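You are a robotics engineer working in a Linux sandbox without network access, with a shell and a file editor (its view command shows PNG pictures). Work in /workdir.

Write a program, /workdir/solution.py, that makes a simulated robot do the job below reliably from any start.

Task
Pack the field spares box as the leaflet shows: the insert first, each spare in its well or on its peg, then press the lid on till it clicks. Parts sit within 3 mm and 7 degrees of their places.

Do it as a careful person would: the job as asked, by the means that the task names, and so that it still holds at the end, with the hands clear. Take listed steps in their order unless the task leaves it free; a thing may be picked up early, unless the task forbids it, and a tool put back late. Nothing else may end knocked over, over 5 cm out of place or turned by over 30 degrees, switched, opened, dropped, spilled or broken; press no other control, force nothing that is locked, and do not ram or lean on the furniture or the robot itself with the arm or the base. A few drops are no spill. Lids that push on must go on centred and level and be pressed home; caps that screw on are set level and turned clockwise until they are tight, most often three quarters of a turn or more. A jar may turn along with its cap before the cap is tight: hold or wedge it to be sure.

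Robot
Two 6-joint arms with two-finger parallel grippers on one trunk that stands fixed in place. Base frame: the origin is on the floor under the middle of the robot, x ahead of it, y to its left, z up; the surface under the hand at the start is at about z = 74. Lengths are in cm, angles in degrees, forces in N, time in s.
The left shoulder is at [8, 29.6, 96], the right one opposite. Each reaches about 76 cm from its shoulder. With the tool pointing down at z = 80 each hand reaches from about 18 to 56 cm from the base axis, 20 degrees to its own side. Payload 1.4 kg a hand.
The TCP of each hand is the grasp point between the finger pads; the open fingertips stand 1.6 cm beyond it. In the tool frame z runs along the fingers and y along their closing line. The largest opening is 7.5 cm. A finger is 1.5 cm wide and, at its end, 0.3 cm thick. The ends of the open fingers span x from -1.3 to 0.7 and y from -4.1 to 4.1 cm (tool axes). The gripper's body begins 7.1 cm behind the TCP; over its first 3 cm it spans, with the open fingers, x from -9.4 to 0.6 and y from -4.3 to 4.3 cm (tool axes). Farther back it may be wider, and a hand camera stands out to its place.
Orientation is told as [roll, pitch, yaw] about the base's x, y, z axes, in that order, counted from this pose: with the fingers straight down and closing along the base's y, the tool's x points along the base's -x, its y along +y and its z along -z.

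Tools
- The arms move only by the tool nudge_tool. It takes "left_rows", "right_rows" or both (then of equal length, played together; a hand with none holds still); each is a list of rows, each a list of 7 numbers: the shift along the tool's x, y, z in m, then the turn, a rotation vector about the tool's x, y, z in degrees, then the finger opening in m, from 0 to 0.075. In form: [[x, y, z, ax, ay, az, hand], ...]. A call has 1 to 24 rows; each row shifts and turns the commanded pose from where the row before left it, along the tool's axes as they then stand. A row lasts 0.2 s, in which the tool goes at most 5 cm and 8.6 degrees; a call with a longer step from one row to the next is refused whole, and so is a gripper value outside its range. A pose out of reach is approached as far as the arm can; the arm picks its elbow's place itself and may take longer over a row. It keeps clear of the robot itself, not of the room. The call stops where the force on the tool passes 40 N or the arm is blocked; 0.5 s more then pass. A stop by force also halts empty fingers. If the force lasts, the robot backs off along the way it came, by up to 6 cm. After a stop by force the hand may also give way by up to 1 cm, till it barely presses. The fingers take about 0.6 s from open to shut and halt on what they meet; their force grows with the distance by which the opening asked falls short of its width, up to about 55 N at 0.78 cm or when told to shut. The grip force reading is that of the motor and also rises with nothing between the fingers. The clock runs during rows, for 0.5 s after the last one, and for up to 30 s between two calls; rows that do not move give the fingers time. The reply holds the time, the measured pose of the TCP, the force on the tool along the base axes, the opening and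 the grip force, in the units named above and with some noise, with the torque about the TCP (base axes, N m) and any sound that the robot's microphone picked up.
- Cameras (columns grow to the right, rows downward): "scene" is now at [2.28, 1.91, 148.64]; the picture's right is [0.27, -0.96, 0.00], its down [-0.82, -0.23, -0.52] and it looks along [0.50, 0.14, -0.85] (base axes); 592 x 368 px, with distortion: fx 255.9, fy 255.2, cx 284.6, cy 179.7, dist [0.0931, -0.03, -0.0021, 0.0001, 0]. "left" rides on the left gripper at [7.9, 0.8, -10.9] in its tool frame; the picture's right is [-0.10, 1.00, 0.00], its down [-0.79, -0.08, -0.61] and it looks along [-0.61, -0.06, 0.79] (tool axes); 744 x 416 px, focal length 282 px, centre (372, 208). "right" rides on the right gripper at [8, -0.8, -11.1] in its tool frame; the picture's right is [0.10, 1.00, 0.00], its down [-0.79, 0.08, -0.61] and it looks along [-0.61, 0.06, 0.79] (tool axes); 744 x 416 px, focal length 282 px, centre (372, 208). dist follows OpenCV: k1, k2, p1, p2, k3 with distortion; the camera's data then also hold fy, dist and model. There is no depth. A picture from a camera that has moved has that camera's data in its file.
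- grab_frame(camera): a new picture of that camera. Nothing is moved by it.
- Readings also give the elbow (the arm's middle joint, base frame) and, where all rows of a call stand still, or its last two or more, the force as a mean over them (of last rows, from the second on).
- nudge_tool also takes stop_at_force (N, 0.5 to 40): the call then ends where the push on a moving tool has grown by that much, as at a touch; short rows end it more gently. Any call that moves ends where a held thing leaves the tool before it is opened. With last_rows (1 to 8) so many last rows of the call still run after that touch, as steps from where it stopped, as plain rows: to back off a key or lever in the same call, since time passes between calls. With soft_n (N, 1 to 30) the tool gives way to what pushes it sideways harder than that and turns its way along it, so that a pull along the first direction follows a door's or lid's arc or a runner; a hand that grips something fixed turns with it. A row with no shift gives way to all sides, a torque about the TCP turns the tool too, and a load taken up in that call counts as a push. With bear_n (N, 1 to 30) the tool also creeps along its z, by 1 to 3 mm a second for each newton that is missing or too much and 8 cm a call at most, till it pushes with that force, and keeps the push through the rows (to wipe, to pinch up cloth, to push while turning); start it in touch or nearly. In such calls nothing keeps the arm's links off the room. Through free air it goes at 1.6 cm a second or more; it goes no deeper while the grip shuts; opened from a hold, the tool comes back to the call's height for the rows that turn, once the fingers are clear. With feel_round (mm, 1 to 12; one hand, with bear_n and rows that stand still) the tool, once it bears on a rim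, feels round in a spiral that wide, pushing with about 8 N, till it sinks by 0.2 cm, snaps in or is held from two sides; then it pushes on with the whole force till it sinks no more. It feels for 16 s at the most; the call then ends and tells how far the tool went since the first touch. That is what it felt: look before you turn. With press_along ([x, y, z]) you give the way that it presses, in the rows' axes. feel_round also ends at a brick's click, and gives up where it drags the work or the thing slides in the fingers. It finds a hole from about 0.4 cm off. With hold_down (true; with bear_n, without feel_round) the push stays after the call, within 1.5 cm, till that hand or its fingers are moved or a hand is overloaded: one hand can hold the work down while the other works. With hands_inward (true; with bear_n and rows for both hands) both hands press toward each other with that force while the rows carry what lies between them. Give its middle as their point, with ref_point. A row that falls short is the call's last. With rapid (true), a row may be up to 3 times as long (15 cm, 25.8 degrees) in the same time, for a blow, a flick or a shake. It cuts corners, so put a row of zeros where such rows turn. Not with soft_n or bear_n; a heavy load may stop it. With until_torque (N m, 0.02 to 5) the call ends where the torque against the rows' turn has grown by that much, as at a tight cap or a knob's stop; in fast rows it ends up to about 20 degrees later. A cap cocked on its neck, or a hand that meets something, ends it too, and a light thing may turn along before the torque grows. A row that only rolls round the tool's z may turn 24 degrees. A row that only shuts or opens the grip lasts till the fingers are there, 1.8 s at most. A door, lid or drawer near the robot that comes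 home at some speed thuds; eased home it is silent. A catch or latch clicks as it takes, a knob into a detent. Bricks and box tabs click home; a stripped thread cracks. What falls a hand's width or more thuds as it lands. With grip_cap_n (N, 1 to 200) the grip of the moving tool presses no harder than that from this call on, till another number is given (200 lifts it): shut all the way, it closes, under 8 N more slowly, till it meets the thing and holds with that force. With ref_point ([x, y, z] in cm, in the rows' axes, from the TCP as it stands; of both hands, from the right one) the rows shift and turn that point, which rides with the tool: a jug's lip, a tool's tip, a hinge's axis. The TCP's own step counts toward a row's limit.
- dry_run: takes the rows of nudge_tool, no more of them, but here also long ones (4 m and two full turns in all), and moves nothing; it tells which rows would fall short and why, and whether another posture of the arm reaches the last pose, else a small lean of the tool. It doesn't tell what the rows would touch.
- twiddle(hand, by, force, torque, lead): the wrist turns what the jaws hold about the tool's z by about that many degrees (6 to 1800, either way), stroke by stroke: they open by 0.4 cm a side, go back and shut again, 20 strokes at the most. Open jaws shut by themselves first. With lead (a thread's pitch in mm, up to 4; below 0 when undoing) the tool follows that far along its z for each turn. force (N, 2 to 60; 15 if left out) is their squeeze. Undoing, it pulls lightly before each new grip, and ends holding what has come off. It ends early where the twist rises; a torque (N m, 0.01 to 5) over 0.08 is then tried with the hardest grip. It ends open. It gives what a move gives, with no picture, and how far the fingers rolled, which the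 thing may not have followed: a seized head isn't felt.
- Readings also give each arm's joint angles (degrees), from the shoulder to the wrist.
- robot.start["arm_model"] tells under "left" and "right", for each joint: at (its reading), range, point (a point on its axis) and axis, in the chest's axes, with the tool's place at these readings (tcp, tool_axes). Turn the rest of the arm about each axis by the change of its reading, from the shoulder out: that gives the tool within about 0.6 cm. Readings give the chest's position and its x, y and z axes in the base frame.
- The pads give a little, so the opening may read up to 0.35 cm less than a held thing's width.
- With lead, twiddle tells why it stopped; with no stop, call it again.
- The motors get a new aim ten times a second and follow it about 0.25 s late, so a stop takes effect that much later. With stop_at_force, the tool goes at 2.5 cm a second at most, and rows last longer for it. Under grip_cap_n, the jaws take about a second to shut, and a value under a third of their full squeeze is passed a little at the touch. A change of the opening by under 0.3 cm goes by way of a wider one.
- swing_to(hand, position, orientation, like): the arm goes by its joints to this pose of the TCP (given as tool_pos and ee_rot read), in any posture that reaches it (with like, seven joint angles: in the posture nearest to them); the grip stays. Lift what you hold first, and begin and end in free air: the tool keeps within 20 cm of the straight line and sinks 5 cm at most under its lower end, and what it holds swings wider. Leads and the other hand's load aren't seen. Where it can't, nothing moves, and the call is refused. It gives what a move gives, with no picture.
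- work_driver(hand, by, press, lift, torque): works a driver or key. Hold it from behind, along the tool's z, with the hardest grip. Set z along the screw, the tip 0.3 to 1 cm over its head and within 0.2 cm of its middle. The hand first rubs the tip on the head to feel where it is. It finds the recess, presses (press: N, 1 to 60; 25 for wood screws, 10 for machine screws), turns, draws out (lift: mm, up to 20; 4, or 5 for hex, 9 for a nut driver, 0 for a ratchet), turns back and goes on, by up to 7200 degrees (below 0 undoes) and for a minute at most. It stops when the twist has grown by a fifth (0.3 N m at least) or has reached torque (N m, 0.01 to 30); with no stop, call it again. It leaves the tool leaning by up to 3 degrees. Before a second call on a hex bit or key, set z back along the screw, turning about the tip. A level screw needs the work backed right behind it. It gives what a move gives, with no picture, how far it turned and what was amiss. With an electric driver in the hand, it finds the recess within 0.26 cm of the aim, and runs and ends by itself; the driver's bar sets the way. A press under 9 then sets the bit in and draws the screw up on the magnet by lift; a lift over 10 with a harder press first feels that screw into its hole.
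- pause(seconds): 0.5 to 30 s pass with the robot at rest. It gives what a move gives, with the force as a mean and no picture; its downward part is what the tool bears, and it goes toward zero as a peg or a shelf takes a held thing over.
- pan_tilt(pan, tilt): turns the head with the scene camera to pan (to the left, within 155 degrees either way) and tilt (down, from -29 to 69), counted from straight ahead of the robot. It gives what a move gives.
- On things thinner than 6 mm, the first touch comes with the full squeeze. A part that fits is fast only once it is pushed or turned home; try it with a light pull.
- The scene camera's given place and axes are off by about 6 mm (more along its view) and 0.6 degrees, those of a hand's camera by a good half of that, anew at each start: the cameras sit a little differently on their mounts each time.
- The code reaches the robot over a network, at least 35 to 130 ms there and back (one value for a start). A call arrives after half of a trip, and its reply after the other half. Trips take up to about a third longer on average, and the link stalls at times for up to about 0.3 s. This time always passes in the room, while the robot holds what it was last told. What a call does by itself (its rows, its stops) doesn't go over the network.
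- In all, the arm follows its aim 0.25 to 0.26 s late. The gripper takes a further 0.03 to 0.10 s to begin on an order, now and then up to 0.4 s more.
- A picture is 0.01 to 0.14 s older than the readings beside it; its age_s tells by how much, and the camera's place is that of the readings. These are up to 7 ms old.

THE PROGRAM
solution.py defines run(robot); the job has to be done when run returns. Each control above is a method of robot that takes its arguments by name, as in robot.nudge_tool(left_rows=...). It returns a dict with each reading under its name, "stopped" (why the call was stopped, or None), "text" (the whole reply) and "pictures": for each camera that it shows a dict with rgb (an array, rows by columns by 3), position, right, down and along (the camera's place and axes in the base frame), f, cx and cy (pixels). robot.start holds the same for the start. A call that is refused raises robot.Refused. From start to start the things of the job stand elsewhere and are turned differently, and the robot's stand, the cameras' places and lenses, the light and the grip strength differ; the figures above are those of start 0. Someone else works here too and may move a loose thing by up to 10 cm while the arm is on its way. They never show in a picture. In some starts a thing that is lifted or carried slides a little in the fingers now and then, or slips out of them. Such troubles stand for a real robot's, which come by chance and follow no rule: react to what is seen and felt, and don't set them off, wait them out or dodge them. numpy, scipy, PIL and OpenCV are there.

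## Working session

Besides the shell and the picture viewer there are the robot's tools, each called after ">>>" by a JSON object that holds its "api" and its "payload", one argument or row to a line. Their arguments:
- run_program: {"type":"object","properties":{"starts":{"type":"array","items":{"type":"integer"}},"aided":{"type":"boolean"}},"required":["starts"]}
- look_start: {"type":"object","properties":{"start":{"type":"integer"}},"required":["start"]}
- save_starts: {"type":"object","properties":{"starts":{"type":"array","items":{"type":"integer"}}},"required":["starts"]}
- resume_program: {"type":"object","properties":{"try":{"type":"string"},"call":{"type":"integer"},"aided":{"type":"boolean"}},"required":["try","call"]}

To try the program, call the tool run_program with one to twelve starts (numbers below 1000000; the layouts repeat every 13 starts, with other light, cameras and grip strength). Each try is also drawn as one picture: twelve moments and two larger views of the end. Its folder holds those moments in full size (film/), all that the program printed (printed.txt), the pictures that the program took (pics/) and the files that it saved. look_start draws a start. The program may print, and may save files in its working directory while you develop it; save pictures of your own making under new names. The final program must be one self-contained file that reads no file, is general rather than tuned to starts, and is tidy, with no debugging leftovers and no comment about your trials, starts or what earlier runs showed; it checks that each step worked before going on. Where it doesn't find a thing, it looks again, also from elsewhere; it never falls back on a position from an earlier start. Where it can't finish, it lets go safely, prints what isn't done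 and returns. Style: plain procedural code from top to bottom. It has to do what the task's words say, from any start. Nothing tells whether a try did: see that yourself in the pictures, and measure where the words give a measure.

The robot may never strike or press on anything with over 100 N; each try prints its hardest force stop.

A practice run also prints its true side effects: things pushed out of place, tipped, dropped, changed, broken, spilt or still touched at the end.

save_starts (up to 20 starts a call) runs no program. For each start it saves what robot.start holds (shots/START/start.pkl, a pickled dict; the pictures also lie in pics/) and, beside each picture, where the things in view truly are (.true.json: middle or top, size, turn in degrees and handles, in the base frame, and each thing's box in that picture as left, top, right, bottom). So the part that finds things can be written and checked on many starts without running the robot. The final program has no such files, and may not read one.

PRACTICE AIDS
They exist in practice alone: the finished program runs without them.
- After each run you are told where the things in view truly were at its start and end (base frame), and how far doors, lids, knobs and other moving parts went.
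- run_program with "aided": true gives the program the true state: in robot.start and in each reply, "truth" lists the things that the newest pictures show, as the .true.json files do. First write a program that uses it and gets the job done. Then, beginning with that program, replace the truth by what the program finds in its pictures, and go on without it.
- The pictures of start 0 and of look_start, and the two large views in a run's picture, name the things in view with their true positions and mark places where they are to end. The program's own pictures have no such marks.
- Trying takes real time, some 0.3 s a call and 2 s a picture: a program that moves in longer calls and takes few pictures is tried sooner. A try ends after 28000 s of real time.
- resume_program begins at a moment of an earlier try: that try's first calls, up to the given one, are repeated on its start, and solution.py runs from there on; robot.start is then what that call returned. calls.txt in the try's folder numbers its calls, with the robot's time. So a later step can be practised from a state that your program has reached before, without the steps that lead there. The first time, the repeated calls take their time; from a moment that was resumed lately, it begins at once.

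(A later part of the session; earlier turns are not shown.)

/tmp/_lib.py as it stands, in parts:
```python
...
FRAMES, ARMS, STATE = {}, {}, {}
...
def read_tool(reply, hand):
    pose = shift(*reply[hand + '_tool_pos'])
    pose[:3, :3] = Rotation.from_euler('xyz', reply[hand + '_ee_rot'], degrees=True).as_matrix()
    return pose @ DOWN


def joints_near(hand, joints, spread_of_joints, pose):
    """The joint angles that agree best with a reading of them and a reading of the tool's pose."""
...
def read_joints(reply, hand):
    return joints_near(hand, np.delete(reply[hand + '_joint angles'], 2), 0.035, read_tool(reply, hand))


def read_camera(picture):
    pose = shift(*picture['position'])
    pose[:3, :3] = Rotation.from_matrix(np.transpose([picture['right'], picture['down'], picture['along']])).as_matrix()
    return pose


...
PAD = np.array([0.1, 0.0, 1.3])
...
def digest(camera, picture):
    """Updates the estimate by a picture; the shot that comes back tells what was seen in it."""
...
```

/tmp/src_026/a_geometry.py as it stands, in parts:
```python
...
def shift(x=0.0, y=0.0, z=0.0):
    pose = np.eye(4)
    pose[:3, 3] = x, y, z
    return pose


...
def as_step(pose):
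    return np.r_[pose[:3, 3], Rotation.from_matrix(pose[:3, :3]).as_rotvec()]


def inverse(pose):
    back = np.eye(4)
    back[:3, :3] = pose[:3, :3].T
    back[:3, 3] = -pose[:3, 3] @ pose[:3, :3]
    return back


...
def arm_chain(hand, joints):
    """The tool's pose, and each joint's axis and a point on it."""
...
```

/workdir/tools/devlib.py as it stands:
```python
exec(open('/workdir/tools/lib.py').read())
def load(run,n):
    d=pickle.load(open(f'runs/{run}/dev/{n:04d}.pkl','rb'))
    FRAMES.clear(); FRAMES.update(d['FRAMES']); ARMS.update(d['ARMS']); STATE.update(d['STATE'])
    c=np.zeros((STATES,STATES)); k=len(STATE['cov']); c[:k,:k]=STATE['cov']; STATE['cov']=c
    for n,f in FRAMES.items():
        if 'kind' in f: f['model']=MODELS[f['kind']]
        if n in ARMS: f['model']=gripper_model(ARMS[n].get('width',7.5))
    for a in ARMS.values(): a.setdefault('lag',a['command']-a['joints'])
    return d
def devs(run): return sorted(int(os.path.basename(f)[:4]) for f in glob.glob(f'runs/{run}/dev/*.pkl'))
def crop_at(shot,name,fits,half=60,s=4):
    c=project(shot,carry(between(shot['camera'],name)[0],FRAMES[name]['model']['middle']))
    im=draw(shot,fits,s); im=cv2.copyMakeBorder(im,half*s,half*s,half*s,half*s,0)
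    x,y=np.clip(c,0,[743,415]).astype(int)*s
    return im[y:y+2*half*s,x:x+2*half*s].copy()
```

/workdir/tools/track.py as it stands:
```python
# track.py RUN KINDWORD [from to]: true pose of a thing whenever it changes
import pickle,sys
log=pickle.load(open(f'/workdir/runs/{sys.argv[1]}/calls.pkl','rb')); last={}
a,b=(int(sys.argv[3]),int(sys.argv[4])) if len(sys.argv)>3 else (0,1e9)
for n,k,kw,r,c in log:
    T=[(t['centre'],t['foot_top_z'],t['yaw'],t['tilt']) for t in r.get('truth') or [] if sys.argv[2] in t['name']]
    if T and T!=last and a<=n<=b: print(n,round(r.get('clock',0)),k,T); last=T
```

View /workdir/view/a.png

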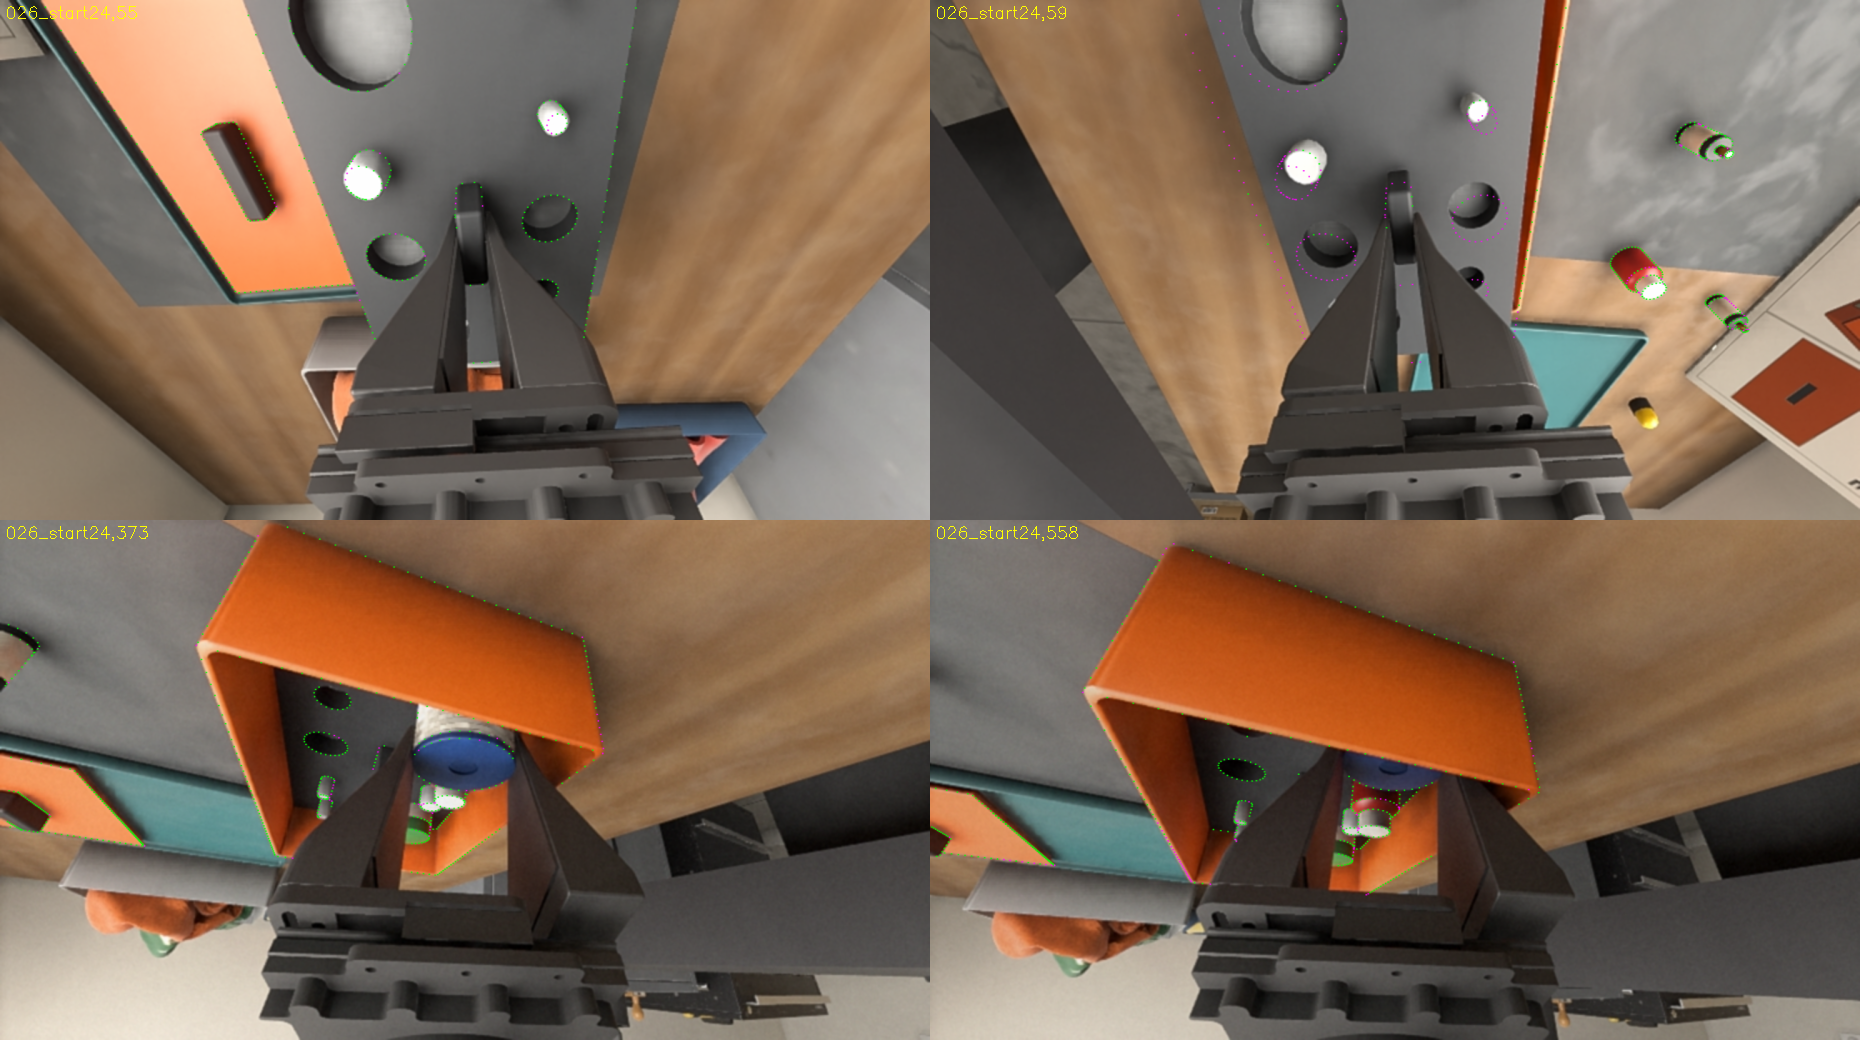

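```bash
cd /workdir && export OMP_NUM_THREADS=1; cat > /tmp/t14.py <<'EOF'
exec(open('/workdir/tools/devlib.py').read())
run=sys.argv[1]
log=pickle.load(open(f'runs/{run}/calls.pkl','rb')); L={e[0]:e for e in log}
for n in map(int,sys.argv[2:]):
    d=load(run,n); h=d['camera']; r=L[n-1][3]
    Tc=read_camera(d['picture'])@inverse(ARMS[h]['mount']); Tr=read_tool(r,h); q=np.delete(r[h+'_joint angles'],2); Tq=arm_chain(h,q)[0]
    f=lambda A,B:(np.r_[(B[:3,3]-A[:3,3])*10,np.degrees(as_step(B@inverse(A))[3:])]).round(2)
    print(n,h,'cam-reply',f(Tr,Tc),'reply-FK',f(Tq,Tr),'chest',r['chest position'],r['chest axes'][0],r['chest axes'][2])
    print('    q reply-fit',(read_joints(r,h)-q).round(2),'q cam-fit',(joints_near(h,read_joints(r,h),.05,Tc)-q).round(2))
EOF
python3 /tmp/t14.py 026_start24 55 345 373 380 385 423 1384| sed 's/  */ /g'; sed -n '60,118p' src/a_geometry.py; python3 - <<'EOF'
exec(open('/workdir/tools/devlib.py').read())
a=load('026_start24',59); A=FRAMES['insert']['pose'].copy(); b=load('026_start24',93); 
for n in devs('026_start24'):
    if 59<n<93:
        d=load('026_start24',n); digest(d['camera'],d['picture']); print(n,FRAMES['insert']['parent'],as_step(inverse(shift(*PAD))@FRAMES['insert']['pose']@inverse(A)@shift(*PAD))*[1,1,1,57,57,57])
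EOF
```

```text
55 left cam-reply [-0.82 -0.29 0.52 -0.04 0.25 -0.01] reply-FK [-0.17 0.2 0.12 -0.03 0.01 0.07] chest [-0.0, 0.01, 96.02] [1.0, 0.0, 0.0] [0.0, 0.0, 1.0]
 q reply-fit [-0.03 -0.01 0.01 0.02 -0.01 0.01] q cam-fit [-0.03 -0.08 0.06 0.2 -0.01 0.02]
345 right cam-reply [ 0.37 0.04 -0.28 -0.04 -0.01 0.02] reply-FK [ 0.17 -0.11 -0.12 0. -0. -0.02] chest [-0.0, 0.01, 96.02] [1.0, 0.0, 0.0] [0.0, 0.0, 1.0]
 q reply-fit [-0.01 0.02 -0.01 -0.01 0. 0. ] q cam-fit [-0. 0.09 -0.07 -0.06 0.02 -0.01]
373 right cam-reply [ 0.39 -1.35 -0.46 -0.02 -0.06 0.03] reply-FK [ 0.13 -0.33 -0.21 0.04 -0.01 -0.08] chest [-0.0, 0.01, 96.02] [1.0, 0.0, 0.0] [0.0, 0.0, 1.0]
 q reply-fit [-0.04 0.01 0.02 -0.01 -0. 0.01] q cam-fit [-0.15 0. 0.12 -0.01 0.04 -0.09]
380 right cam-reply [ 0.29 -1.42 -0.84 0.05 -0.09 0.02] reply-FK [ 0.07 -0.29 0.18 -0.05 0.04 -0.09] chest [-0.0, 0.01, 96.02] [1.0, 0.0, 0.0] [0.0, 0.0, 1.0]
 q reply-fit [-0.03 -0.02 0.01 0.03 0.01 0.03] q cam-fit [-0.14 -0. 0.12 0.02 0.05 -0.06]
385 right cam-reply [ 0.18 -1.57 -0.64 0.06 -0.12 -0.02] reply-FK [ 0.04 -0.44 -0.39 -0.11 0.07 -0. ] chest [-0.0, 0.01, 96.02] [1.0, 0.0, 0.0] [0.0, 0.0, 1.0]
 q reply-fit [-0.03 0.03 0.02 0.03 0.02 -0.01] q cam-fit [-0.15 0.03 0.15 0.03 0.06 -0.11]
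423 right cam-reply [ 0.33 -1.58 -0.47 0.01 -0.08 -0.04] reply-FK [-0.25 0.02 -0.56 -0. 0.07 0.02] chest [-0.0, 0.01, 96.02] [1.0, 0.0, 0.0] [0.0, 0.0, 1.0]
 q reply-fit [ 0.01 0.05 0.02 -0.01 -0.02 -0. ] q cam-fit [-0.11 0.04 0.13 -0. 0.01 -0.08]
1384 left cam-reply [ 0. 0.07 -0.22 -0.02 -0.07 -0.04] reply-FK [ 0.25 -0.03 0.55 -0.02 -0.02 0.03] chest [-0.0, 0.01, 96.02] [1.0, 0.0, 0.0] [0.0, 0.0, 1.0]
 q reply-fit [-0.01 -0.05 -0.03 0.01 0.01 0. ] q cam-fit [-0.02 -0.04 -0.02 -0.01 0.01 -0.01]
    return points @ pose[:3, :3].T + pose[:3, 3]


def adjoint(pose):
    """Turns a small step in a pose's own axes into a twist in its parent's."""
    matrix = np.zeros((6, 6))
    matrix[:3, :3] = matrix[3:, 3:] = pose[:3, :3]
    matrix[:3, 3:] = np.cross(pose[:3, 3], pose[:3, :3].T).T
    return matrix


def heading(pose):
    return np.degrees(np.arctan2(pose[1, 0], pose[0, 0]))


def lean(pose):
    return np.degrees(np.arccos(np.clip(pose[2, 2], -1, 1)))


def tool_pose(position, yaw, tilt, roll=0.0):
    """Fingers down, leaning by tilt toward yaw, with the camera on the near side."""
    return shift(*position) @ turn('z', yaw) @ turn('y', -tilt) @ DOWN @ turn('z', roll)


def arm_chain(hand, joints):
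    """The tool's pose, and each joint's axis and a point on it."""
    side = SIDE[hand]
    axes = np.array([[0, 0, -side], [0, 1, 0], [0, 1, 0], [0, 1, 0], [side, 0, 0], [0, 0, side]], float)
    links = [(6, 30 * side, 96), (2, 0, 0), (0, 0, UPPER_ARM), (24.5, 0, 6), (0, 0, -7.4), (0, 0, 0)]
    angles = np.radians(joints - np.array([0, 0, 90, 90, 90, 0]))
    pose, points = np.eye(4), np.zeros((6, 3))
    for j in range(6):
        pose = pose @ as_pose(np.r_[links[j], axes[j] * angles[j]])
        axes[j], points[j] = pose[:3, :3] @ axes[j], pose[:3, 3]
    return pose @ DOWN @ shift(*-WRIST), axes, points


def joints_for(hand, poses):
    """Joint angles for one tool pose or an array of them; NaN beyond the arm's length."""
    side = SIDE[hand]
    x_axis, y_axis, z_axis, place = (poses[..., :3, k] for k in range(4))
    wrist = place + WRIST[0] * x_axis + WRIST[2] * z_axis - [6, 30 * side, 96]
    azimuth = np.arctan2(wrist[..., 1], wrist[..., 0])
    cos, sin = np.cos(azimuth), np.sin(azimuth)
    out_z = cos * z_axis[..., 0] + sin * z_axis[..., 1]
    across_x, across_y, across_z = (cos * a[..., 1] - sin * a[..., 0] for a in (x_axis, y_axis, z_axis))
    pitch = np.arctan2(-out_z, -z_axis[..., 2])
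    out = np.hypot(wrist[..., 0], wrist[..., 1]) - 2 + 7.4 * np.sin(pitch)
    up = wrist[..., 2] + 7.4 * np.cos(pitch)
    fold = (out ** 2 + up ** 2 - UPPER_ARM ** 2 - FOREARM ** 2) / (2 * UPPER_ARM * FOREARM)
    bend = np.arccos(np.where(np.abs(fold) < 1, fold, np.nan))
    shoulder = np.arctan2(out, up) - np.arctan2(FOREARM * np.sin(bend), UPPER_ARM + FOREARM * np.cos(bend))
    elbow = bend + FOREARM_BEND
    return np.degrees(np.stack([
        -side * azimuth, shoulder, elbow, np.pi + pitch - shoulder - elbow,
        np.pi / 2 + side * np.arcsin(np.clip(across_z, -1, 1)),
        side * np.arctan2(-across_x, across_y)], axis=-1))


60 left [-0.    0.    0.    0.02 -0.01  0.02]
69 left [ 0.21 -0.    0.77  0.14 -3.13 -0.33]
73 left [-0.05 -0.    1.36  0.42 -3.85 -0.12]
```

```bash
cd /workdir && export OMP_NUM_THREADS=1; cat > /tmp/t15.py <<'EOF'
exec(open('/workdir/tools/devlib.py').read())
for run in sys.argv[1:]:
  log=pickle.load(open(f'runs/{run}/calls.pkl','rb')); L={e[0]:e for e in log}; D={'left':[],'right':[]}
  for n in devs(run):
    d=load(run,n); h=d['camera']; r=L[n-1][3]
    if h=='scene' or h+'_tool_pos' not in r: continue
    Tc=read_camera(d['picture'])@inverse(ARMS[h]['mount']); Tr=arm_chain(h,read_joints(r,h))[0]
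    D[h].append((n,Tr,(Tc[:3,3]-Tr[:3,3])*10,np.degrees(as_step(Tc@inverse(Tr))[3:]),L[n-1][1],np.abs(L[n-1][4][h]-read_joints(r,h)).max(),r[h+'_grip_width']))
  for h,S in D.items():
    if len(S)<12: continue
    A=np.vstack([np.c_[np.eye(3),s[1][:3,:3]] for s in S]); y=np.concatenate([s[2] for s in S]); w=np.ones(len(y))
    for _ in range(8):
        x=np.linalg.lstsq(A*w[:,None],y*w,rcond=None)[0]; res=y-A@x; w=1/np.sqrt(1+(res/.3)**2)
    res=res.reshape(-1,3); nr=np.linalg.norm(res,axis=1); n0=np.linalg.norm(y.reshape(-1,3),axis=1)
    print(run,h,len(S),'base',x[:3].round(2),'tool',x[3:].round(2),'|d|',np.percentile(n0,[50,90,100]).round(2),'|res|',np.percentile(nr,[50,90,100]).round(2),'rot',np.percentile([np.linalg.norm(s[3]) for s in S],[50,90,100]).round(2))
    print('    worst',[(S[i][0],S[i][4][:5],round(nr[i],1)) for i in np.argsort(-nr)[:6]])
EOF
python3 /tmp/t15.py 026_start24 026_start20 024_start9 | sed 's/np.float64//g; s/  */ /g'
```

```text
026_start24 left 130 base [ 0.27 0.07 -0.32] tool [ 0.09 0.03 -0.3 ] |d| [0.57 1.39 1.97] |res| [0.45 1.38 2.07] rot [0.09 0.32 0.42]
 worst [(634, 'nudge', (2.1)), (969, 'nudge', (1.8)), (1406, 'nudge', (1.6)), (657, 'nudge', (1.5)), (713, 'nudge', (1.5)), (1050, 'nudge', (1.5))]
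026_start24 right 63 base [ 0.8 -0.69 0.35] tool [0.76 0.81 0.5 ] |d| [1.32 1.89 2.55] |res| [0.32 1.33 2.1 ] rot [0.1 0.3 0.46]
 worst [(625, 'nudge', (2.1)), (155, 'nudge', (1.5)), (1013, 'nudge', (1.5)), (349, 'nudge', (1.5)), (986, 'nudge', (1.4)), (1247, 'nudge', (1.4))]
026_start20 left 128 base [-0.2 -0.09 -0.17] tool [-0.24 -0.07 -0.38] |d| [0.53 1.16 2.41] |res| [0.36 1.06 2.18] rot [0.1 0.24 0.39]
 worst [(743, 'nudge', (2.2)), (682, 'nudge', (1.8)), (605, 'nudge', (1.6)), (46, 'nudge', (1.6)), (626, 'nudge', (1.4)), (803, 'nudge', (1.4))]
026_start20 right 21 base [-0.62 0.56 0.61] tool [-0.26 -0.68 0.61] |d| [0.67 1.22 2.02] |res| [0.42 1.14 1.54] rot [0.08 0.22 0.32]
 worst [(435, 'nudge', (1.5)), (461, 'nudge', (1.5)), (81, 'nudge', (1.1)), (97, 'nudge', (1.0)), (240, 'nudge', (0.9)), (267, 'nudge', (0.7))]
024_start9 left 133 base [ 0.1 0.2 -0.12] tool [ 0.31 -0.11 -0.21] |d| [0.57 1.13 1.67] |res| [0.33 0.97 1.59] rot [0.08 0.22 0.31]
 worst [(720, 'nudge', (1.6)), (908, 'nudge', (1.5)), (543, 'nudge', (1.4)), (136, 'nudge', (1.2)), (492, 'nudge', (1.2)), (312, 'nudge', (1.1))]
024_start9 right 34 base [0.6 0.12 0.49] tool [ 0.72 -0.11 0.55] |d| [0.89 1.5 1.73] |res| [0.34 1.12 1.65] rot [0.1 0.22 0.44]
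 worst [(256, 'nudge', (1.6)), (229, 'nudge', (1.6)), (661, 'nudge', (1.4)), (728, 'nudge', (1.1)), (459, 'nudge', (1.1)), (747, 'nudge', (1.1))]
```

```bash
cd /workdir && awk -F'[][ ]' '{n=$2} n>=835 && n<=969' runs/026_start24/printed.txt | grep -v "creep\|CHECK" | sed 's/  */ /g; s/lag.*\]  *F/F/; s/lag.*//' | cut -c1-150;  awk -F'[][ ]' '{n=$2} n>=1185 && n<=1290' runs/026_start24/printed.txt | grep -v "creep\|CHECK\|look" | sed 's/  */ /g' | cut -c1-150; python3 tools/track.py 026_start24 sprocket 1185 1215;  awk -F'[][ ]' '{n=$2} n>=558 && n<=575' runs/026_start24/printed.txt | grep creep | cut -d' ' -f4,5 | tr '\n' ';'
```

```text
[835 1096s] look left lef:80/0 fil:89/3 spr:109/2 nut:71/2
[835 1096s] grasp [ 0.24 0.43 0.33 0.17 -0.05 -0.38] true [28.3, -8.4] z74.0 yaw1.0 tilt0 | est [28.26 -9.25 74.01] yaw69.6 tilt0.1
[836 1099s] gripped 1.39 1.5 22.2
[839 1102s] look left box:99/5 fil:89/8 fil:77/9 spr:99/3 nut:89/6 nut:89/1
[839 1102s] lifted [-0.51 -0.81 -0.89 0.15 -0.36 -0.16] true [28.3, -8.2] z82.5 yaw0.0 tilt1 | est [28.33 -9.11 82.37] yaw68.7 tilt0.7
[842 1108s] look left box:99/10 ins:78/3 ree:99/1 oil:79/4 fil:78/1 pri:78/1
[844 1110s] look left box:99/8 ins:79/1 ree:99/1 oil:89/5 fil:78/0 pri:79/1
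[846 1113s] look left box:99/4 ins:89/11 ree:99/4 oil:79/6 fil:68/0 pri:69/2
[860 1126s] inched miss 0.09 [ 1.52 -0.98 4.01 0.13 -0.05 -0.65] 
[861 1126s] look left box:99/3 ins:89/5 ree:99/2 oil:89/4 fil:88/1 fil:78/0 pri:69/1
[861 1126s] lined miss 1.00 [ 2.31 -0.21 4.28 0.07 -0. -0.63] 
[866 1131s] inched miss 0.13 [ 1.97 -1.09 4.66 -0.06 -0.02 -0.75] 
[867 1131s] look left box:109/4 ins:89/4 ree:99/2 oil:89/3 fil:87/0 fil:78/0 pri:79/0
[867 1131s] lined miss 0.41 [ 1.99 -0.69 4.49 -0.02 -0.01 -0.69] 
[876 1139s] dipped miss 1.58 [-1.96 -0.53 -1.64 0.51 0.76 -0.89] F [-3.4, 1.0, 4.5] 
[878 1140s] look left box:109/1 ins:89/1 ree:99/1 oil:79/2 fil:69/0 pri:69/1
[885 1147s] inched miss 0.39 [ 2.13 -1.62 6.35 -0.16 -0.3 -1.09] 
[886 1147s] look left box:109/8 ins:89/6 ree:99/0 oil:89/2 fil:58/0 pri:69/1
[886 1147s] lined miss 2.10 [ 3.25 0.5 6.55 -0.07 -0.29 -0.85] 
[899 1159s] inched miss 0.43 [ 2.84 -1.16 6.91 -0.19 -0.4 -1.03] 
[900 1159s] look left box:109/1 ins:89/0 ree:99/0 oil:89/2 fil:68/0 pri:79/0
[900 1159s] lined miss 0.88 [ 3.17 -0.83 6.78 -0.14 -0.36 -0.98] 
[911 1170s] inched miss 0.34 [ 2.21 -1.63 6.38 -0.1 -0.29 -1.15] 
[912 1170s] look left box:99/3 ins:89/3 ree:99/0 oil:89/1 fil:68/0 pri:69/1
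[912 1170s] lined miss 0.33 [ 2.62 -1.16 6.42 -0.1 -0.32 -1.1 ] 
[922 1179s] dipped miss 0.94 [-0.49 1.29 -1.52 0.41 0.66 -1.01] F [-2.9, 1.9, 5.1] 
[924 1180s] look left box:109/0 ins:89/0 ree:99/1 oil:89/1 fil:78/0 pri:79/0
[939 1194s] inched miss 0.19 [ 1.76 -1.01 4.01 0.02 0.23 -0.18] 
[940 1194s] look left box:109/2 ins:89/3 ree:99/1 oil:89/1 fil:89/0 fil:78/0 pri:69/0
[940 1194s] lined miss 1.29 [ 2.35 0.12 4.12 0.09 0.2 -0.1 ] 
[944 1198s] inched miss 0.36 [ 1.46 -1.26 4.12 0.07 0.23 -0.36] 
[945 1198s] look left box:109/2 ins:89/3 ree:99/0 oil:89/1 fil:89/0 fil:68/0 pri:79/0
[945 1198s] lined miss 0.35 [ 1.87 -0.72 4.02 0.1 0.21 -0.24] 
[954 1206s] dipped miss 1.91 [-1.93 0.96 -8.23 0.65 1.52 -0.19] F [-0.7, 0.2, 0.9] 
[957 1208s] look left box:109/2 ins:89/3 ree:99/5 oil:89/4 fil:77/1 fil:68/0 pri:69/1
[957 1208s] pushed [ 0.67 -1.88 -0.41 0.47 1.25 -0.51] F [-0.3, 0.3, 1.6] true [44.8, 9.6] z74.8 yaw-30.0 tilt1 | est [45.01 8.54 74.69] yaw36.1 tilt1
[957 1208s] release 1.0
[969 1220s] look left lef:60/0 box:99/9 ins:89/7 ree:99/1 oil:79/3 fil:89/0 fil:89/3 pri:88/0
[969 1220s] rests [ 0.17 -0.52 0.32 0.73 -0.14 -2.99] true [44.8, 9.6] z74.7 yaw-30.0 tilt0 | est [45.07 8.69 74.77] yaw36.6 tilt0.6
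[969 1220s] ===== nut 1 right 0 0 cost 7.0 open 4.0 [ 38.52 -22.29 74.01] -> None [28. 0. 74.]
[1193 1488s] grasp [-0.42 0.76 -0.25 0.67 -0.3 1.27] true [51.7, -7.4] z74.4 yaw-70.0 tilt0 | est [51.62 -8.56 74.42] yaw14.2 tilt0.1
[1194 1491s] gripped 3.16 3.3 21.8
[1195 1491s] TEXT stopped in row 5 (right hand): the held thing left the tool; the commanded pose is now the measured one ['stopped in row 5 (right ha
[1212 1522s] FOUND sprocket 1.45 true [51.3, -7.6] z74.4 yaw-78.0 tilt0 | est [51.24 -8.81 74.4 ] yaw2.4 tilt0.0
[1212 1522s] ===== sprocket right 30 0 cost 6.3 open 5.5 [51.24 -8.81 74.4 ] -> None [28. 10. 74.]
[1220 1538s] grasp [-0.81 -0.19 0.01 -1.43 -0.48 -0.14] true [51.3, -7.6] z74.4 yaw-78.0 tilt0 | est [51.27 -8.8 74.41] yaw-0.2 tilt0.0
[1221 1540s] gripped 3.21 3.3 22.2
[1224 1544s] lifted [-1.8 -0.61 -0.48 -0.87 -0.64 1.5 ] true [50.9, -7.8] z82.7 yaw-86.0 tilt1 | est [50.96 -8.9 82.69] yaw1.5 tilt0.3
[1238 1562s] release 2.0
[1247 1572s] rests [ 2.51 -5.2 -0.13 0. -0.01 0.21] true [28.3, 11.1] z74.0 yaw1.0 tilt0 | est [28.52 10.25 73.99] yaw90.2 tilt0.0
[1247 1572s] ===== sprocket left 0 0 cost 2.7 open 5.5 [28.52 10.25 73.99] -> insert [37.17 14.66 75.89]
[1265 1604s] grasp [ 0.1 -0.02 -0.06 -0.43 -0.23 0.1 ] true [28.3, 11.1] z74.0 yaw1.0 tilt0 | est [28.52 10.23 74. ] yaw90.2 tilt0.0
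[1266 1606s] gripped 3.14 3.3 21.0
[1268 1608s] TEXT stopped in row 3 (left hand): the held thing left the tool; the commanded pose is now the measured one ['stopped in row 3 (left hand
[1285 1641s] FOUND sprocket 1.46 true [29.2, 11.8] z74.0 yaw0.0 tilt0 | est [29.43 10.99 74.01] yaw2.5 tilt0.0
[1285 1641s] ===== sprocket left 8 0 cost 3.1 open 5.5 [29.43 10.99 74.01] -> insert [37.16 14.62 75.9 ]
1185 0 grab_frame [([51.7, -7.4, 75.0], [74.4, 75.7], -70.0, 0)]
1194 1491 nudge_tool [([51.7, -7.4, 75.1], [74.4, 75.7], -70.0, 0)]
1195 1494 nudge_tool [([51.3, -7.6, 75.0], [74.4, 75.7], -78.0, 0)]
-0.12 0.08;-0.11 0.04;0.51 0.05;0.52 0.08;-0.04 0.09;-0.06 0.50;0.19 0.50;0.17 0.31;0.02 0.31;-0.02 0.67;-0.05 0.89;-0.22 1.05;
```

```bash
cd /workdir; ls; wc -l src/*; cat src/a_geometry.py src/b_models.py
```

```text
ex1.py
ex10.py
ex11.py
ex12.py
ex13.py
ex2.py
ex22.py
ex25.py
ex3.py
ex4.py
ex5.py
ex6.py
ex7.py
ex8.py
ex9.py
pics
runs
shots
solution.py
src
start0
tools
view
  118 src/a_geometry.py
  237 src/b_models.py
  154 src/c_filter.py
  217 src/d_vision.py
  110 src/e_seeing.py
  131 src/f_finding.py
  273 src/g_motion.py
  257 src/h_plan.py
  281 src/j_handle.py
  183 src/k_job.py
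 1961 total
"""Pack the field spares box: the insert, the nine spares, then the lid.

Lengths are in cm and joint angles in degrees; poses are 4 x 4 matrices.
Outline models of the things are fitted to every picture. A Kalman filter joins
the fits into one estimate of the things, the cameras and the arms' errors.
"""
import functools
import itertools

import cv2
import numpy as np
from scipy.spatial import ConvexHull
from scipy.spatial.transform import Rotation

# ---------------------------------------------------------------- geometry

TABLE = 74.0
TRAY_FLOOR = 0.4
SIDE = {'left': 1, 'right': -1}
DOWN = np.diag([-1.0, 1.0, -1.0, 1.0])
JOINT_LOW = np.array([-148, -88, 2, -88, 2, -118])
JOINT_HIGH = np.array([173, 118, 175, 88, 178, 118])
UPPER_ARM, FOREARM, FOREARM_BEND = 26.4, np.hypot(24.5, 6), np.arctan2(6, 24.5)
WRIST = np.array([-4.4, 0, -16.63])


def unit(v):
    return v / (np.linalg.norm(v, axis=-1, keepdims=True) + 1e-12)


def shift(x=0.0, y=0.0, z=0.0):
    pose = np.eye(4)
    pose[:3, 3] = x, y, z
    return pose


def turn(axis, degrees):
    return as_pose(np.r_[0, 0, 0, np.eye(3)['xyz'.index(axis)] * np.radians(degrees)])


def as_pose(step):
    """The pose for a shift and a rotation vector (radians)."""
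    pose = shift(*step[:3])
    pose[:3, :3] = cv2.Rodrigues(np.array(step[3:], float))[0]
    return pose


def as_step(pose):
    return np.r_[pose[:3, 3], Rotation.from_matrix(pose[:3, :3]).as_rotvec()]


def inverse(pose):
    back = np.eye(4)
    back[:3, :3] = pose[:3, :3].T
    back[:3, 3] = -pose[:3, 3] @ pose[:3, :3]
    return back


def carry(pose, points):
    return points @ pose[:3, :3].T + pose[:3, 3]


def adjoint(pose):
    """Turns a small step in a pose's own axes into a twist in its parent's."""
    matrix = np.zeros((6, 6))
    matrix[:3, :3] = matrix[3:, 3:] = pose[:3, :3]
    matrix[:3, 3:] = np.cross(pose[:3, 3], pose[:3, :3].T).T
    return matrix


def heading(pose):
    return np.degrees(np.arctan2(pose[1, 0], pose[0, 0]))


def lean(pose):
    return np.degrees(np.arccos(np.clip(pose[2, 2], -1, 1)))


def tool_pose(position, yaw, tilt, roll=0.0):
    """Fingers down, leaning by tilt toward yaw, with the camera on the near side."""
    return shift(*position) @ turn('z', yaw) @ turn('y', -tilt) @ DOWN @ turn('z', roll)


def arm_chain(hand, joints):
    """The tool's pose, and each joint's axis and a point on it."""
    side = SIDE[hand]
    axes = np.array([[0, 0, -side], [0, 1, 0], [0, 1, 0], [0, 1, 0], [side, 0, 0], [0, 0, side]], float)
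    links = [(6, 30 * side, 96), (2, 0, 0), (0, 0, UPPER_ARM), (24.5, 0, 6), (0, 0, -7.4), (0, 0, 0)]
    angles = np.radians(joints - np.array([0, 0, 90, 90, 90, 0]))
    pose, points = np.eye(4), np.zeros((6, 3))
    for j in range(6):
        pose = pose @ as_pose(np.r_[links[j], axes[j] * angles[j]])
        axes[j], points[j] = pose[:3, :3] @ axes[j], pose[:3, 3]
    return pose @ DOWN @ shift(*-WRIST), axes, points


def joints_for(hand, poses):
    """Joint angles for one tool pose or an array of them; NaN beyond the arm's length."""
    side = SIDE[hand]
    x_axis, y_axis, z_axis, place = (poses[..., :3, k] for k in range(4))
    wrist = place + WRIST[0] * x_axis + WRIST[2] * z_axis - [6, 30 * side, 96]
    azimuth = np.arctan2(wrist[..., 1], wrist[..., 0])
    cos, sin = np.cos(azimuth), np.sin(azimuth)
    out_z = cos * z_axis[..., 0] + sin * z_axis[..., 1]
    across_x, across_y, across_z = (cos * a[..., 1] - sin * a[..., 0] for a in (x_axis, y_axis, z_axis))
    pitch = np.arctan2(-out_z, -z_axis[..., 2])
    out = np.hypot(wrist[..., 0], wrist[..., 1]) - 2 + 7.4 * np.sin(pitch)
    up = wrist[..., 2] + 7.4 * np.cos(pitch)
    fold = (out ** 2 + up ** 2 - UPPER_ARM ** 2 - FOREARM ** 2) / (2 * UPPER_ARM * FOREARM)
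    bend = np.arccos(np.where(np.abs(fold) < 1, fold, np.nan))
    shoulder = np.arctan2(out, up) - np.arctan2(FOREARM * np.sin(bend), UPPER_ARM + FOREARM * np.cos(bend))
    elbow = bend + FOREARM_BEND
    return np.degrees(np.stack([
        -side * azimuth, shoulder, elbow, np.pi + pitch - shoulder - elbow,
        np.pi / 2 + side * np.arcsin(np.clip(across_z, -1, 1)),
        side * np.arctan2(-across_x, across_y)], axis=-1))


# ---------------------------------------------------------------- models
# A model has creases (points with their direction and, if rounded, the normals of their two faces times the
# radius), skin (points with their normal, colour and whether the surface is curved) and convex solids (planes).

ANY, ORANGE, RED, YELLOW, GREEN, BLUE, TEAL, PALE, DARK, GREY = range(10)
# Hue, half its range, then the ranges of saturation and brightness, for each colour from ORANGE on.
COLOURS = [(17, 11, 0.5, 1, 0.35, 1), (3, 10, 0.55, 1, 0.2, 1), (49, 9, 0.5, 1, 0.2, 1), (118, 30, 0.15, 1, 0.2, 1),
           (222, 20, 0.2, 1, 0.25, 1), (178, 28, 0.15, 1, 0.15, 1), (0, 180, 0, 0.42, 0.35, 1),
           (0, 180, 0, 1, 0, 0.24), (0, 180, 0, 0.27, 0, 1)]
BOX = dict(length=21.0, width=12.6, height=5.8, wall=0.27, floor=0.29, bevel=0.165, corner=0.41)
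INSERT = dict(length=20.1, width=11.7, foot=0.4, well=0.3, under=0.03, top=1.5, peg=2.8, taper=(0.17, 0.1),
              rib=(0, -0.3, 3.38, 0.98, 4.0), bevel=0.17)
LID = dict(length=21.0, width=12.6, plug=0.6, under=0.85, top=0.92, bevel=0.12, handle=(0, 0, 5.93, 1.37, 2.7),
           handle_bevel=0.26)
# Each spare's seat in the leaflet's order: kind, x and y on the insert, radius of the well or peg.
SEATS = [
    ('pot', 7.2, 2.8, 1.86), ('oil', -1.8, 3.4, 1.36), ('reel', -7.0, 2.6, 2.16),
    ('primer', -0.4, -3.6, 1.16), ('filter', -8.0, -3.4, 0.81), ('filter', -4.6, -3.4, 0.81),
    ('nut', 4.0, -3.4, 0.42), ('nut', 7.8, -3.4, 0.42), ('sprocket', 2.6, 3.4, 0.75)]
ON_PEG = ('nut', 'sprocket')
# Turned shapes from the foot up: radius, height, and the colour up to the next point.
PROFILES = {
    'pot': [(1.8, 0.11, PALE), (1.8, 2.2, GREEN), (1.75, 3.2, GREEN), (0, 3.2, ANY)],
    'oil': [(1.3, 0.1, RED), (1.29, 2.71, RED), (1.16, 2.85, RED), (0.85, 3.12, PALE), (0.83, 4.0, PALE), (0, 4.0, ANY)],
    'reel': [(2.07, 0.08, BLUE), (2.07, 0.42, PALE), (2.08, 2.79, BLUE), (2.07, 3.1, BLUE), (0, 3.1, ANY)],
    'primer': [(1.1, 0.06, DARK), (1.07, 1.43, ANY), (1.02, 1.43, YELLOW), (0.98, 2.24, YELLOW), (0.85, 2.66, YELLOW),
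               (0.65, 2.94, YELLOW), (0.29, 3.07, YELLOW), (0, 3.11, ANY)],
    'filter': [(0.74, 0.05, DARK), (0.74, 0.48, PALE), (0.74, 2.39, DARK), (0.7, 2.89, GREY), (0.25, 2.89, ANY),
               (0.2, 3.7, ANY), (0, 3.7, ANY)],
    'sprocket': [(1.65, 0, DARK), (1.65, 1.3, GREY), (0.81, 1.3, DARK), (0, 1.3, ANY)]}
NUT = dict(flats=1.71, height=1.6, hole=0.48)
# A finger from its tip back: z, its two edges along x, and its thickness.
FINGER = [(1.55, -0.43, 0.72, 0.24), (-1.05, -2.4, 0.72, 0.67), (-4.4, -4.8, 0.72, 2.0), (-7.1, -7.0, 0.72, 2.1)]
OPEN = 7.5


def new_model():
    return dict(creases=[], skin=[], solids=[])


def spread(start, end, step):
    """Evenly spaced points between two ends."""
    count = max(1, round(np.linalg.norm(np.subtract(end, start)) / step))
    return start + np.outer((np.arange(count) + 0.5) / count, np.subtract(end, start))


def circle(count):
    angle = np.arange(count) * 2 * np.pi / count
    return np.c_[np.cos(angle), np.sin(angle), np.zeros(count)]


def rectangle(x, y, length, width, z):
    return np.array([[x + a * length / 2, y + b * width / 2, z] for a, b in ((1, 1), (-1, 1), (-1, -1), (1, -1))])


def add_line(model, start, end, step, faces=np.zeros(6)):
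    points = spread(start, end, step)
    model['creases'].append(np.c_[points, np.tile(np.r_[unit(np.subtract(end, start)), faces], (len(points), 1))])


def add_outline(model, corners, step, bevel=0.0, out=1, up=1):
    """A level outline, rounded off toward its outer (or inner) side and its top (or underside)."""
    for start, end in zip(corners, np.roll(corners, -1, axis=0)):
        add_line(model, start, end, step, bevel * np.r_[np.cross(unit(end - start), [0, 0, out]), 0, 0, up])


def add_uprights(model, foot, height, step, bevel):
    sides = np.cross(unit(foot - np.roll(foot, 1, axis=0)), [0, 0, 1])
    for corner, before, after in zip(foot, sides, np.roll(sides, -1, axis=0)):
        add_line(model, corner, corner + [0, 0, height], step, bevel * np.r_[before, after])


def add_circle(model, centre, radius):
    ring = circle(int(np.clip(radius * 24, 12, 36)))
    model['creases'].append(np.c_[centre + radius * ring, np.cross([0, 0, 1], ring), np.zeros((len(ring), 6))])


def add_skin(model, points, normals, colour, curved=False):
    ones = np.ones((len(points), 1))
    model['skin'].append(np.c_[points, ones * normals, ones * colour, ones * curved])


def add_face(model, corners, colour, step):
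    """Colour samples on a rectangle whose corners run anticlockwise seen from outside."""
    along, across = corners[1] - corners[0], corners[3] - corners[0]
    points = spread(corners[0], corners[1], step)[:, None] + spread(np.zeros(3), across, step)
    add_skin(model, points.reshape(-1, 3), unit(np.cross(along, across)), colour)


def add_solid(model, corners):
    model['solids'].append(np.unique(ConvexHull(corners).equations.round(6), axis=0))
    model.setdefault('corners', []).append(corners)


def add_prism(model, foot, height, colour, step, bevel=0.0):
    top = foot + [0, 0, height]
    add_solid(model, np.r_[foot, top])
    add_outline(model, foot, step, bevel, up=-1)
    add_outline(model, top, step, bevel)
    add_uprights(model, foot, height, step, bevel)
    for k in range(len(foot)):
        add_face(model, np.array([foot[k - 1], foot[k], top[k], top[k - 1]]), colour, 3 * step)


def add_turned(model, profile, x=0.0, y=0.0):
    ring, last = circle(36), None
    for (r0, z0, colour), (r1, z1, _) in zip(profile, profile[1:]):
        slope = unit(np.array([z1 - z0, r0 - r1]))
        if last is None or colour != last[1] or slope @ last[0] < 0.8:
            add_circle(model, [x, y, z0], r0)
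        last = slope, colour
        for r, z in spread((r0, z0), (r1, z1), 0.25):
            add_skin(model, [x, y, z] + r * ring, slope[0] * ring + [0, 0, slope[1]], colour, slope[0] > 0.1)
        if z1 > z0:
            add_solid(model, np.r_[[x, y, z0] + r0 * ring[::3], [x, y, z1] + r1 * ring[::3]])


def finished(model, symmetry):
    """Packs a model into arrays. It looks the same after a turn by symmetry degrees (0: any turn)."""
    planes = np.tile([0.0, 0.0, 0.0, -1.0], (len(model['solids']), max(map(len, model['solids'])), 1))
    for k, solid in enumerate(model['solids']):
        planes[k, :len(solid)] = solid
    corners = np.vstack(model['corners'])
    low, high = corners.min(0), corners.max(0)
    middle = (low + high) / 2
    return dict(creases=np.vstack(model['creases']), skin=np.vstack(model['skin'] or [np.zeros((0, 8))]),
                planes=planes, size=high - low, middle=middle, symmetry=symmetry,
                radius=np.linalg.norm(corners - middle, axis=1).max())


def box_model():
    model = new_model()
    length, width, height, wall, floor, bevel, corner = BOX.values()
    outer = rectangle(0, 0, length, width, 0)
    inner = rectangle(0, 0, length - 2 * wall, width - 2 * wall, floor)
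    outer_top, inner_top = outer + [0, 0, height], inner + [0, 0, height - floor]
    add_outline(model, outer, 0.5, bevel, up=-1)
    add_outline(model, outer_top, 0.5, bevel)
    add_outline(model, inner_top, 0.5, bevel, out=-1)
    add_outline(model, inner, 0.5)
    add_uprights(model, outer, height, 0.3, corner)
    for k in range(4):
        add_solid(model, np.array([c[j] for c in (outer, outer_top, inner_top, inner) for j in (k - 1, k)]))
        add_face(model, np.array([inner[k], inner[k - 1], inner_top[k - 1], inner_top[k]]), ORANGE, 2)
        if k % 2 == 0:
            add_face(model, np.array([outer[k - 1], outer[k], outer_top[k], outer_top[k - 1]]), ORANGE, 2)
    add_face(model, inner, ORANGE, 2)
    return finished(model, 180)


def insert_model():
    model = new_model()
    length, width, under, top, peg = (INSERT[key] for key in ('length', 'width', 'under', 'top', 'peg'))
    add_prism(model, rectangle(0, 0, length, width, under), top - under, DARK, 0.5)
    add_face(model, rectangle(0, 0, length, width, top), GREY, 1.5)
    add_prism(model, rectangle(*INSERT['rib'][:4], top), INSERT['rib'][4] - top, DARK, 0.4, INSERT['bevel'])
    for kind, x, y, radius in SEATS:
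        if kind in ON_PEG:
            down, inward = INSERT['taper']
            add_turned(model, [(radius, top, ANY), (radius, peg - down, ANY), (radius - inward, peg, ANY), (0, peg, ANY)], x, y)
        else:
            add_circle(model, [x, y, top], radius)
    return finished(model, 360)


def lid_model():
    model = new_model()
    length, width, under, top = LID['length'], LID['width'], LID['under'], LID['top']
    add_prism(model, rectangle(0, 0, length, width, under), top - under, ORANGE, 0.5, LID['bevel'])
    add_face(model, rectangle(0, 0, length, width, top), ORANGE, 1.5)
    add_solid(model, np.vstack([rectangle(0, 0, length - 2 * BOX['wall'], width - 2 * BOX['wall'], z) for z in (0, under)]))
    add_prism(model, rectangle(*LID['handle'][:4], top), LID['handle'][4] - top, DARK, 0.3, LID['handle_bevel'])
    return finished(model, 180)


def tray_model(length, width, rings=()):
    model = new_model()
    outer = rectangle(0, 0, length, width, 0)
    inner = rectangle(0, 0, length - 1, width - 1, TRAY_FLOOR)
    outer_top, inner_top = outer + [0, 0, 1.2], inner + [0, 0, 1.2 - TRAY_FLOOR]
    for outline in (outer, outer_top - [0, 0, 0.1], inner):
        add_outline(model, outline, 0.7)
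    for k in range(4):
        add_solid(model, np.array([c[j] for c in (outer, outer_top, inner_top, inner) for j in (k - 1, k)]))
        add_skin(model, spread(inner_top[k - 1], inner_top[k], 1.5) * [1.02, 1.02, 1], [0, 0, 1], TEAL)
    add_solid(model, np.r_[inner, inner - [0, 0, TRAY_FLOOR]])
    for x, y in rings:
        add_turned(model, [(1.1, TRAY_FLOOR, ANY), (1.1, 1.2, ANY), (0, 1.2, ANY)], x, y)
    if rings:
        add_face(model, inner, TEAL, 3)
    return finished(model, 360 if rings else 180)


def nut_model():
    model = new_model()
    flats, height, hole = NUT.values()
    add_prism(model, carry(turn('z', 30), circle(6)) * flats / np.sqrt(3), height, ANY, 0.2)
    add_circle(model, [0, 0, height], hole)
    add_skin(model, circle(12) * (hole + flats / 2) / 2 + [0, 0, height], [0, 0, 1], GREY)
    return finished(model, 60)


def turned_model(profile):
    model = new_model()
    add_turned(model, profile)
    return finished(model, 0)


def finger_sections(opening, side):
    return np.array([[[x, side * (opening / 2 + y), z] for x, y in ((back, 0), (front, 0), (front, thick), (back, thick))]
                     for z, back, front, thick in FINGER])


def gripper_model(opening):
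    model = new_model()
    for side in (1, -1):
        sections = finger_sections(opening, side)
        add_outline(model, sections[0], 0.15)
        for k in range(len(sections) - 1):
            add_solid(model, sections[k:k + 2].reshape(-1, 3))
            if k < 2:
                add_line(model, sections[k, 0], sections[k + 1, 0], 0.2)
                add_line(model, sections[k, 2], sections[k + 1, 2], 0.2)
    add_solid(model, np.r_[rectangle(-4.4, 0, 10, 11, -6.6), rectangle(-4.4, 0, 10, 11, -14)])
    return finished(model, 360)


def all_models():
    models = {kind: turned_model(profile) for kind, profile in PROFILES.items()}
    models.update(box=box_model(), insert=insert_model(), lid=lid_model(), nut=nut_model())
    models['lid tray'] = tray_model(23.7, 28.7)
    models['picking tray'] = tray_model(21.7, 21.7, [(-7.25, -7.25), (-2.35, -7.25)])
    return models


MODELS = all_models()
```

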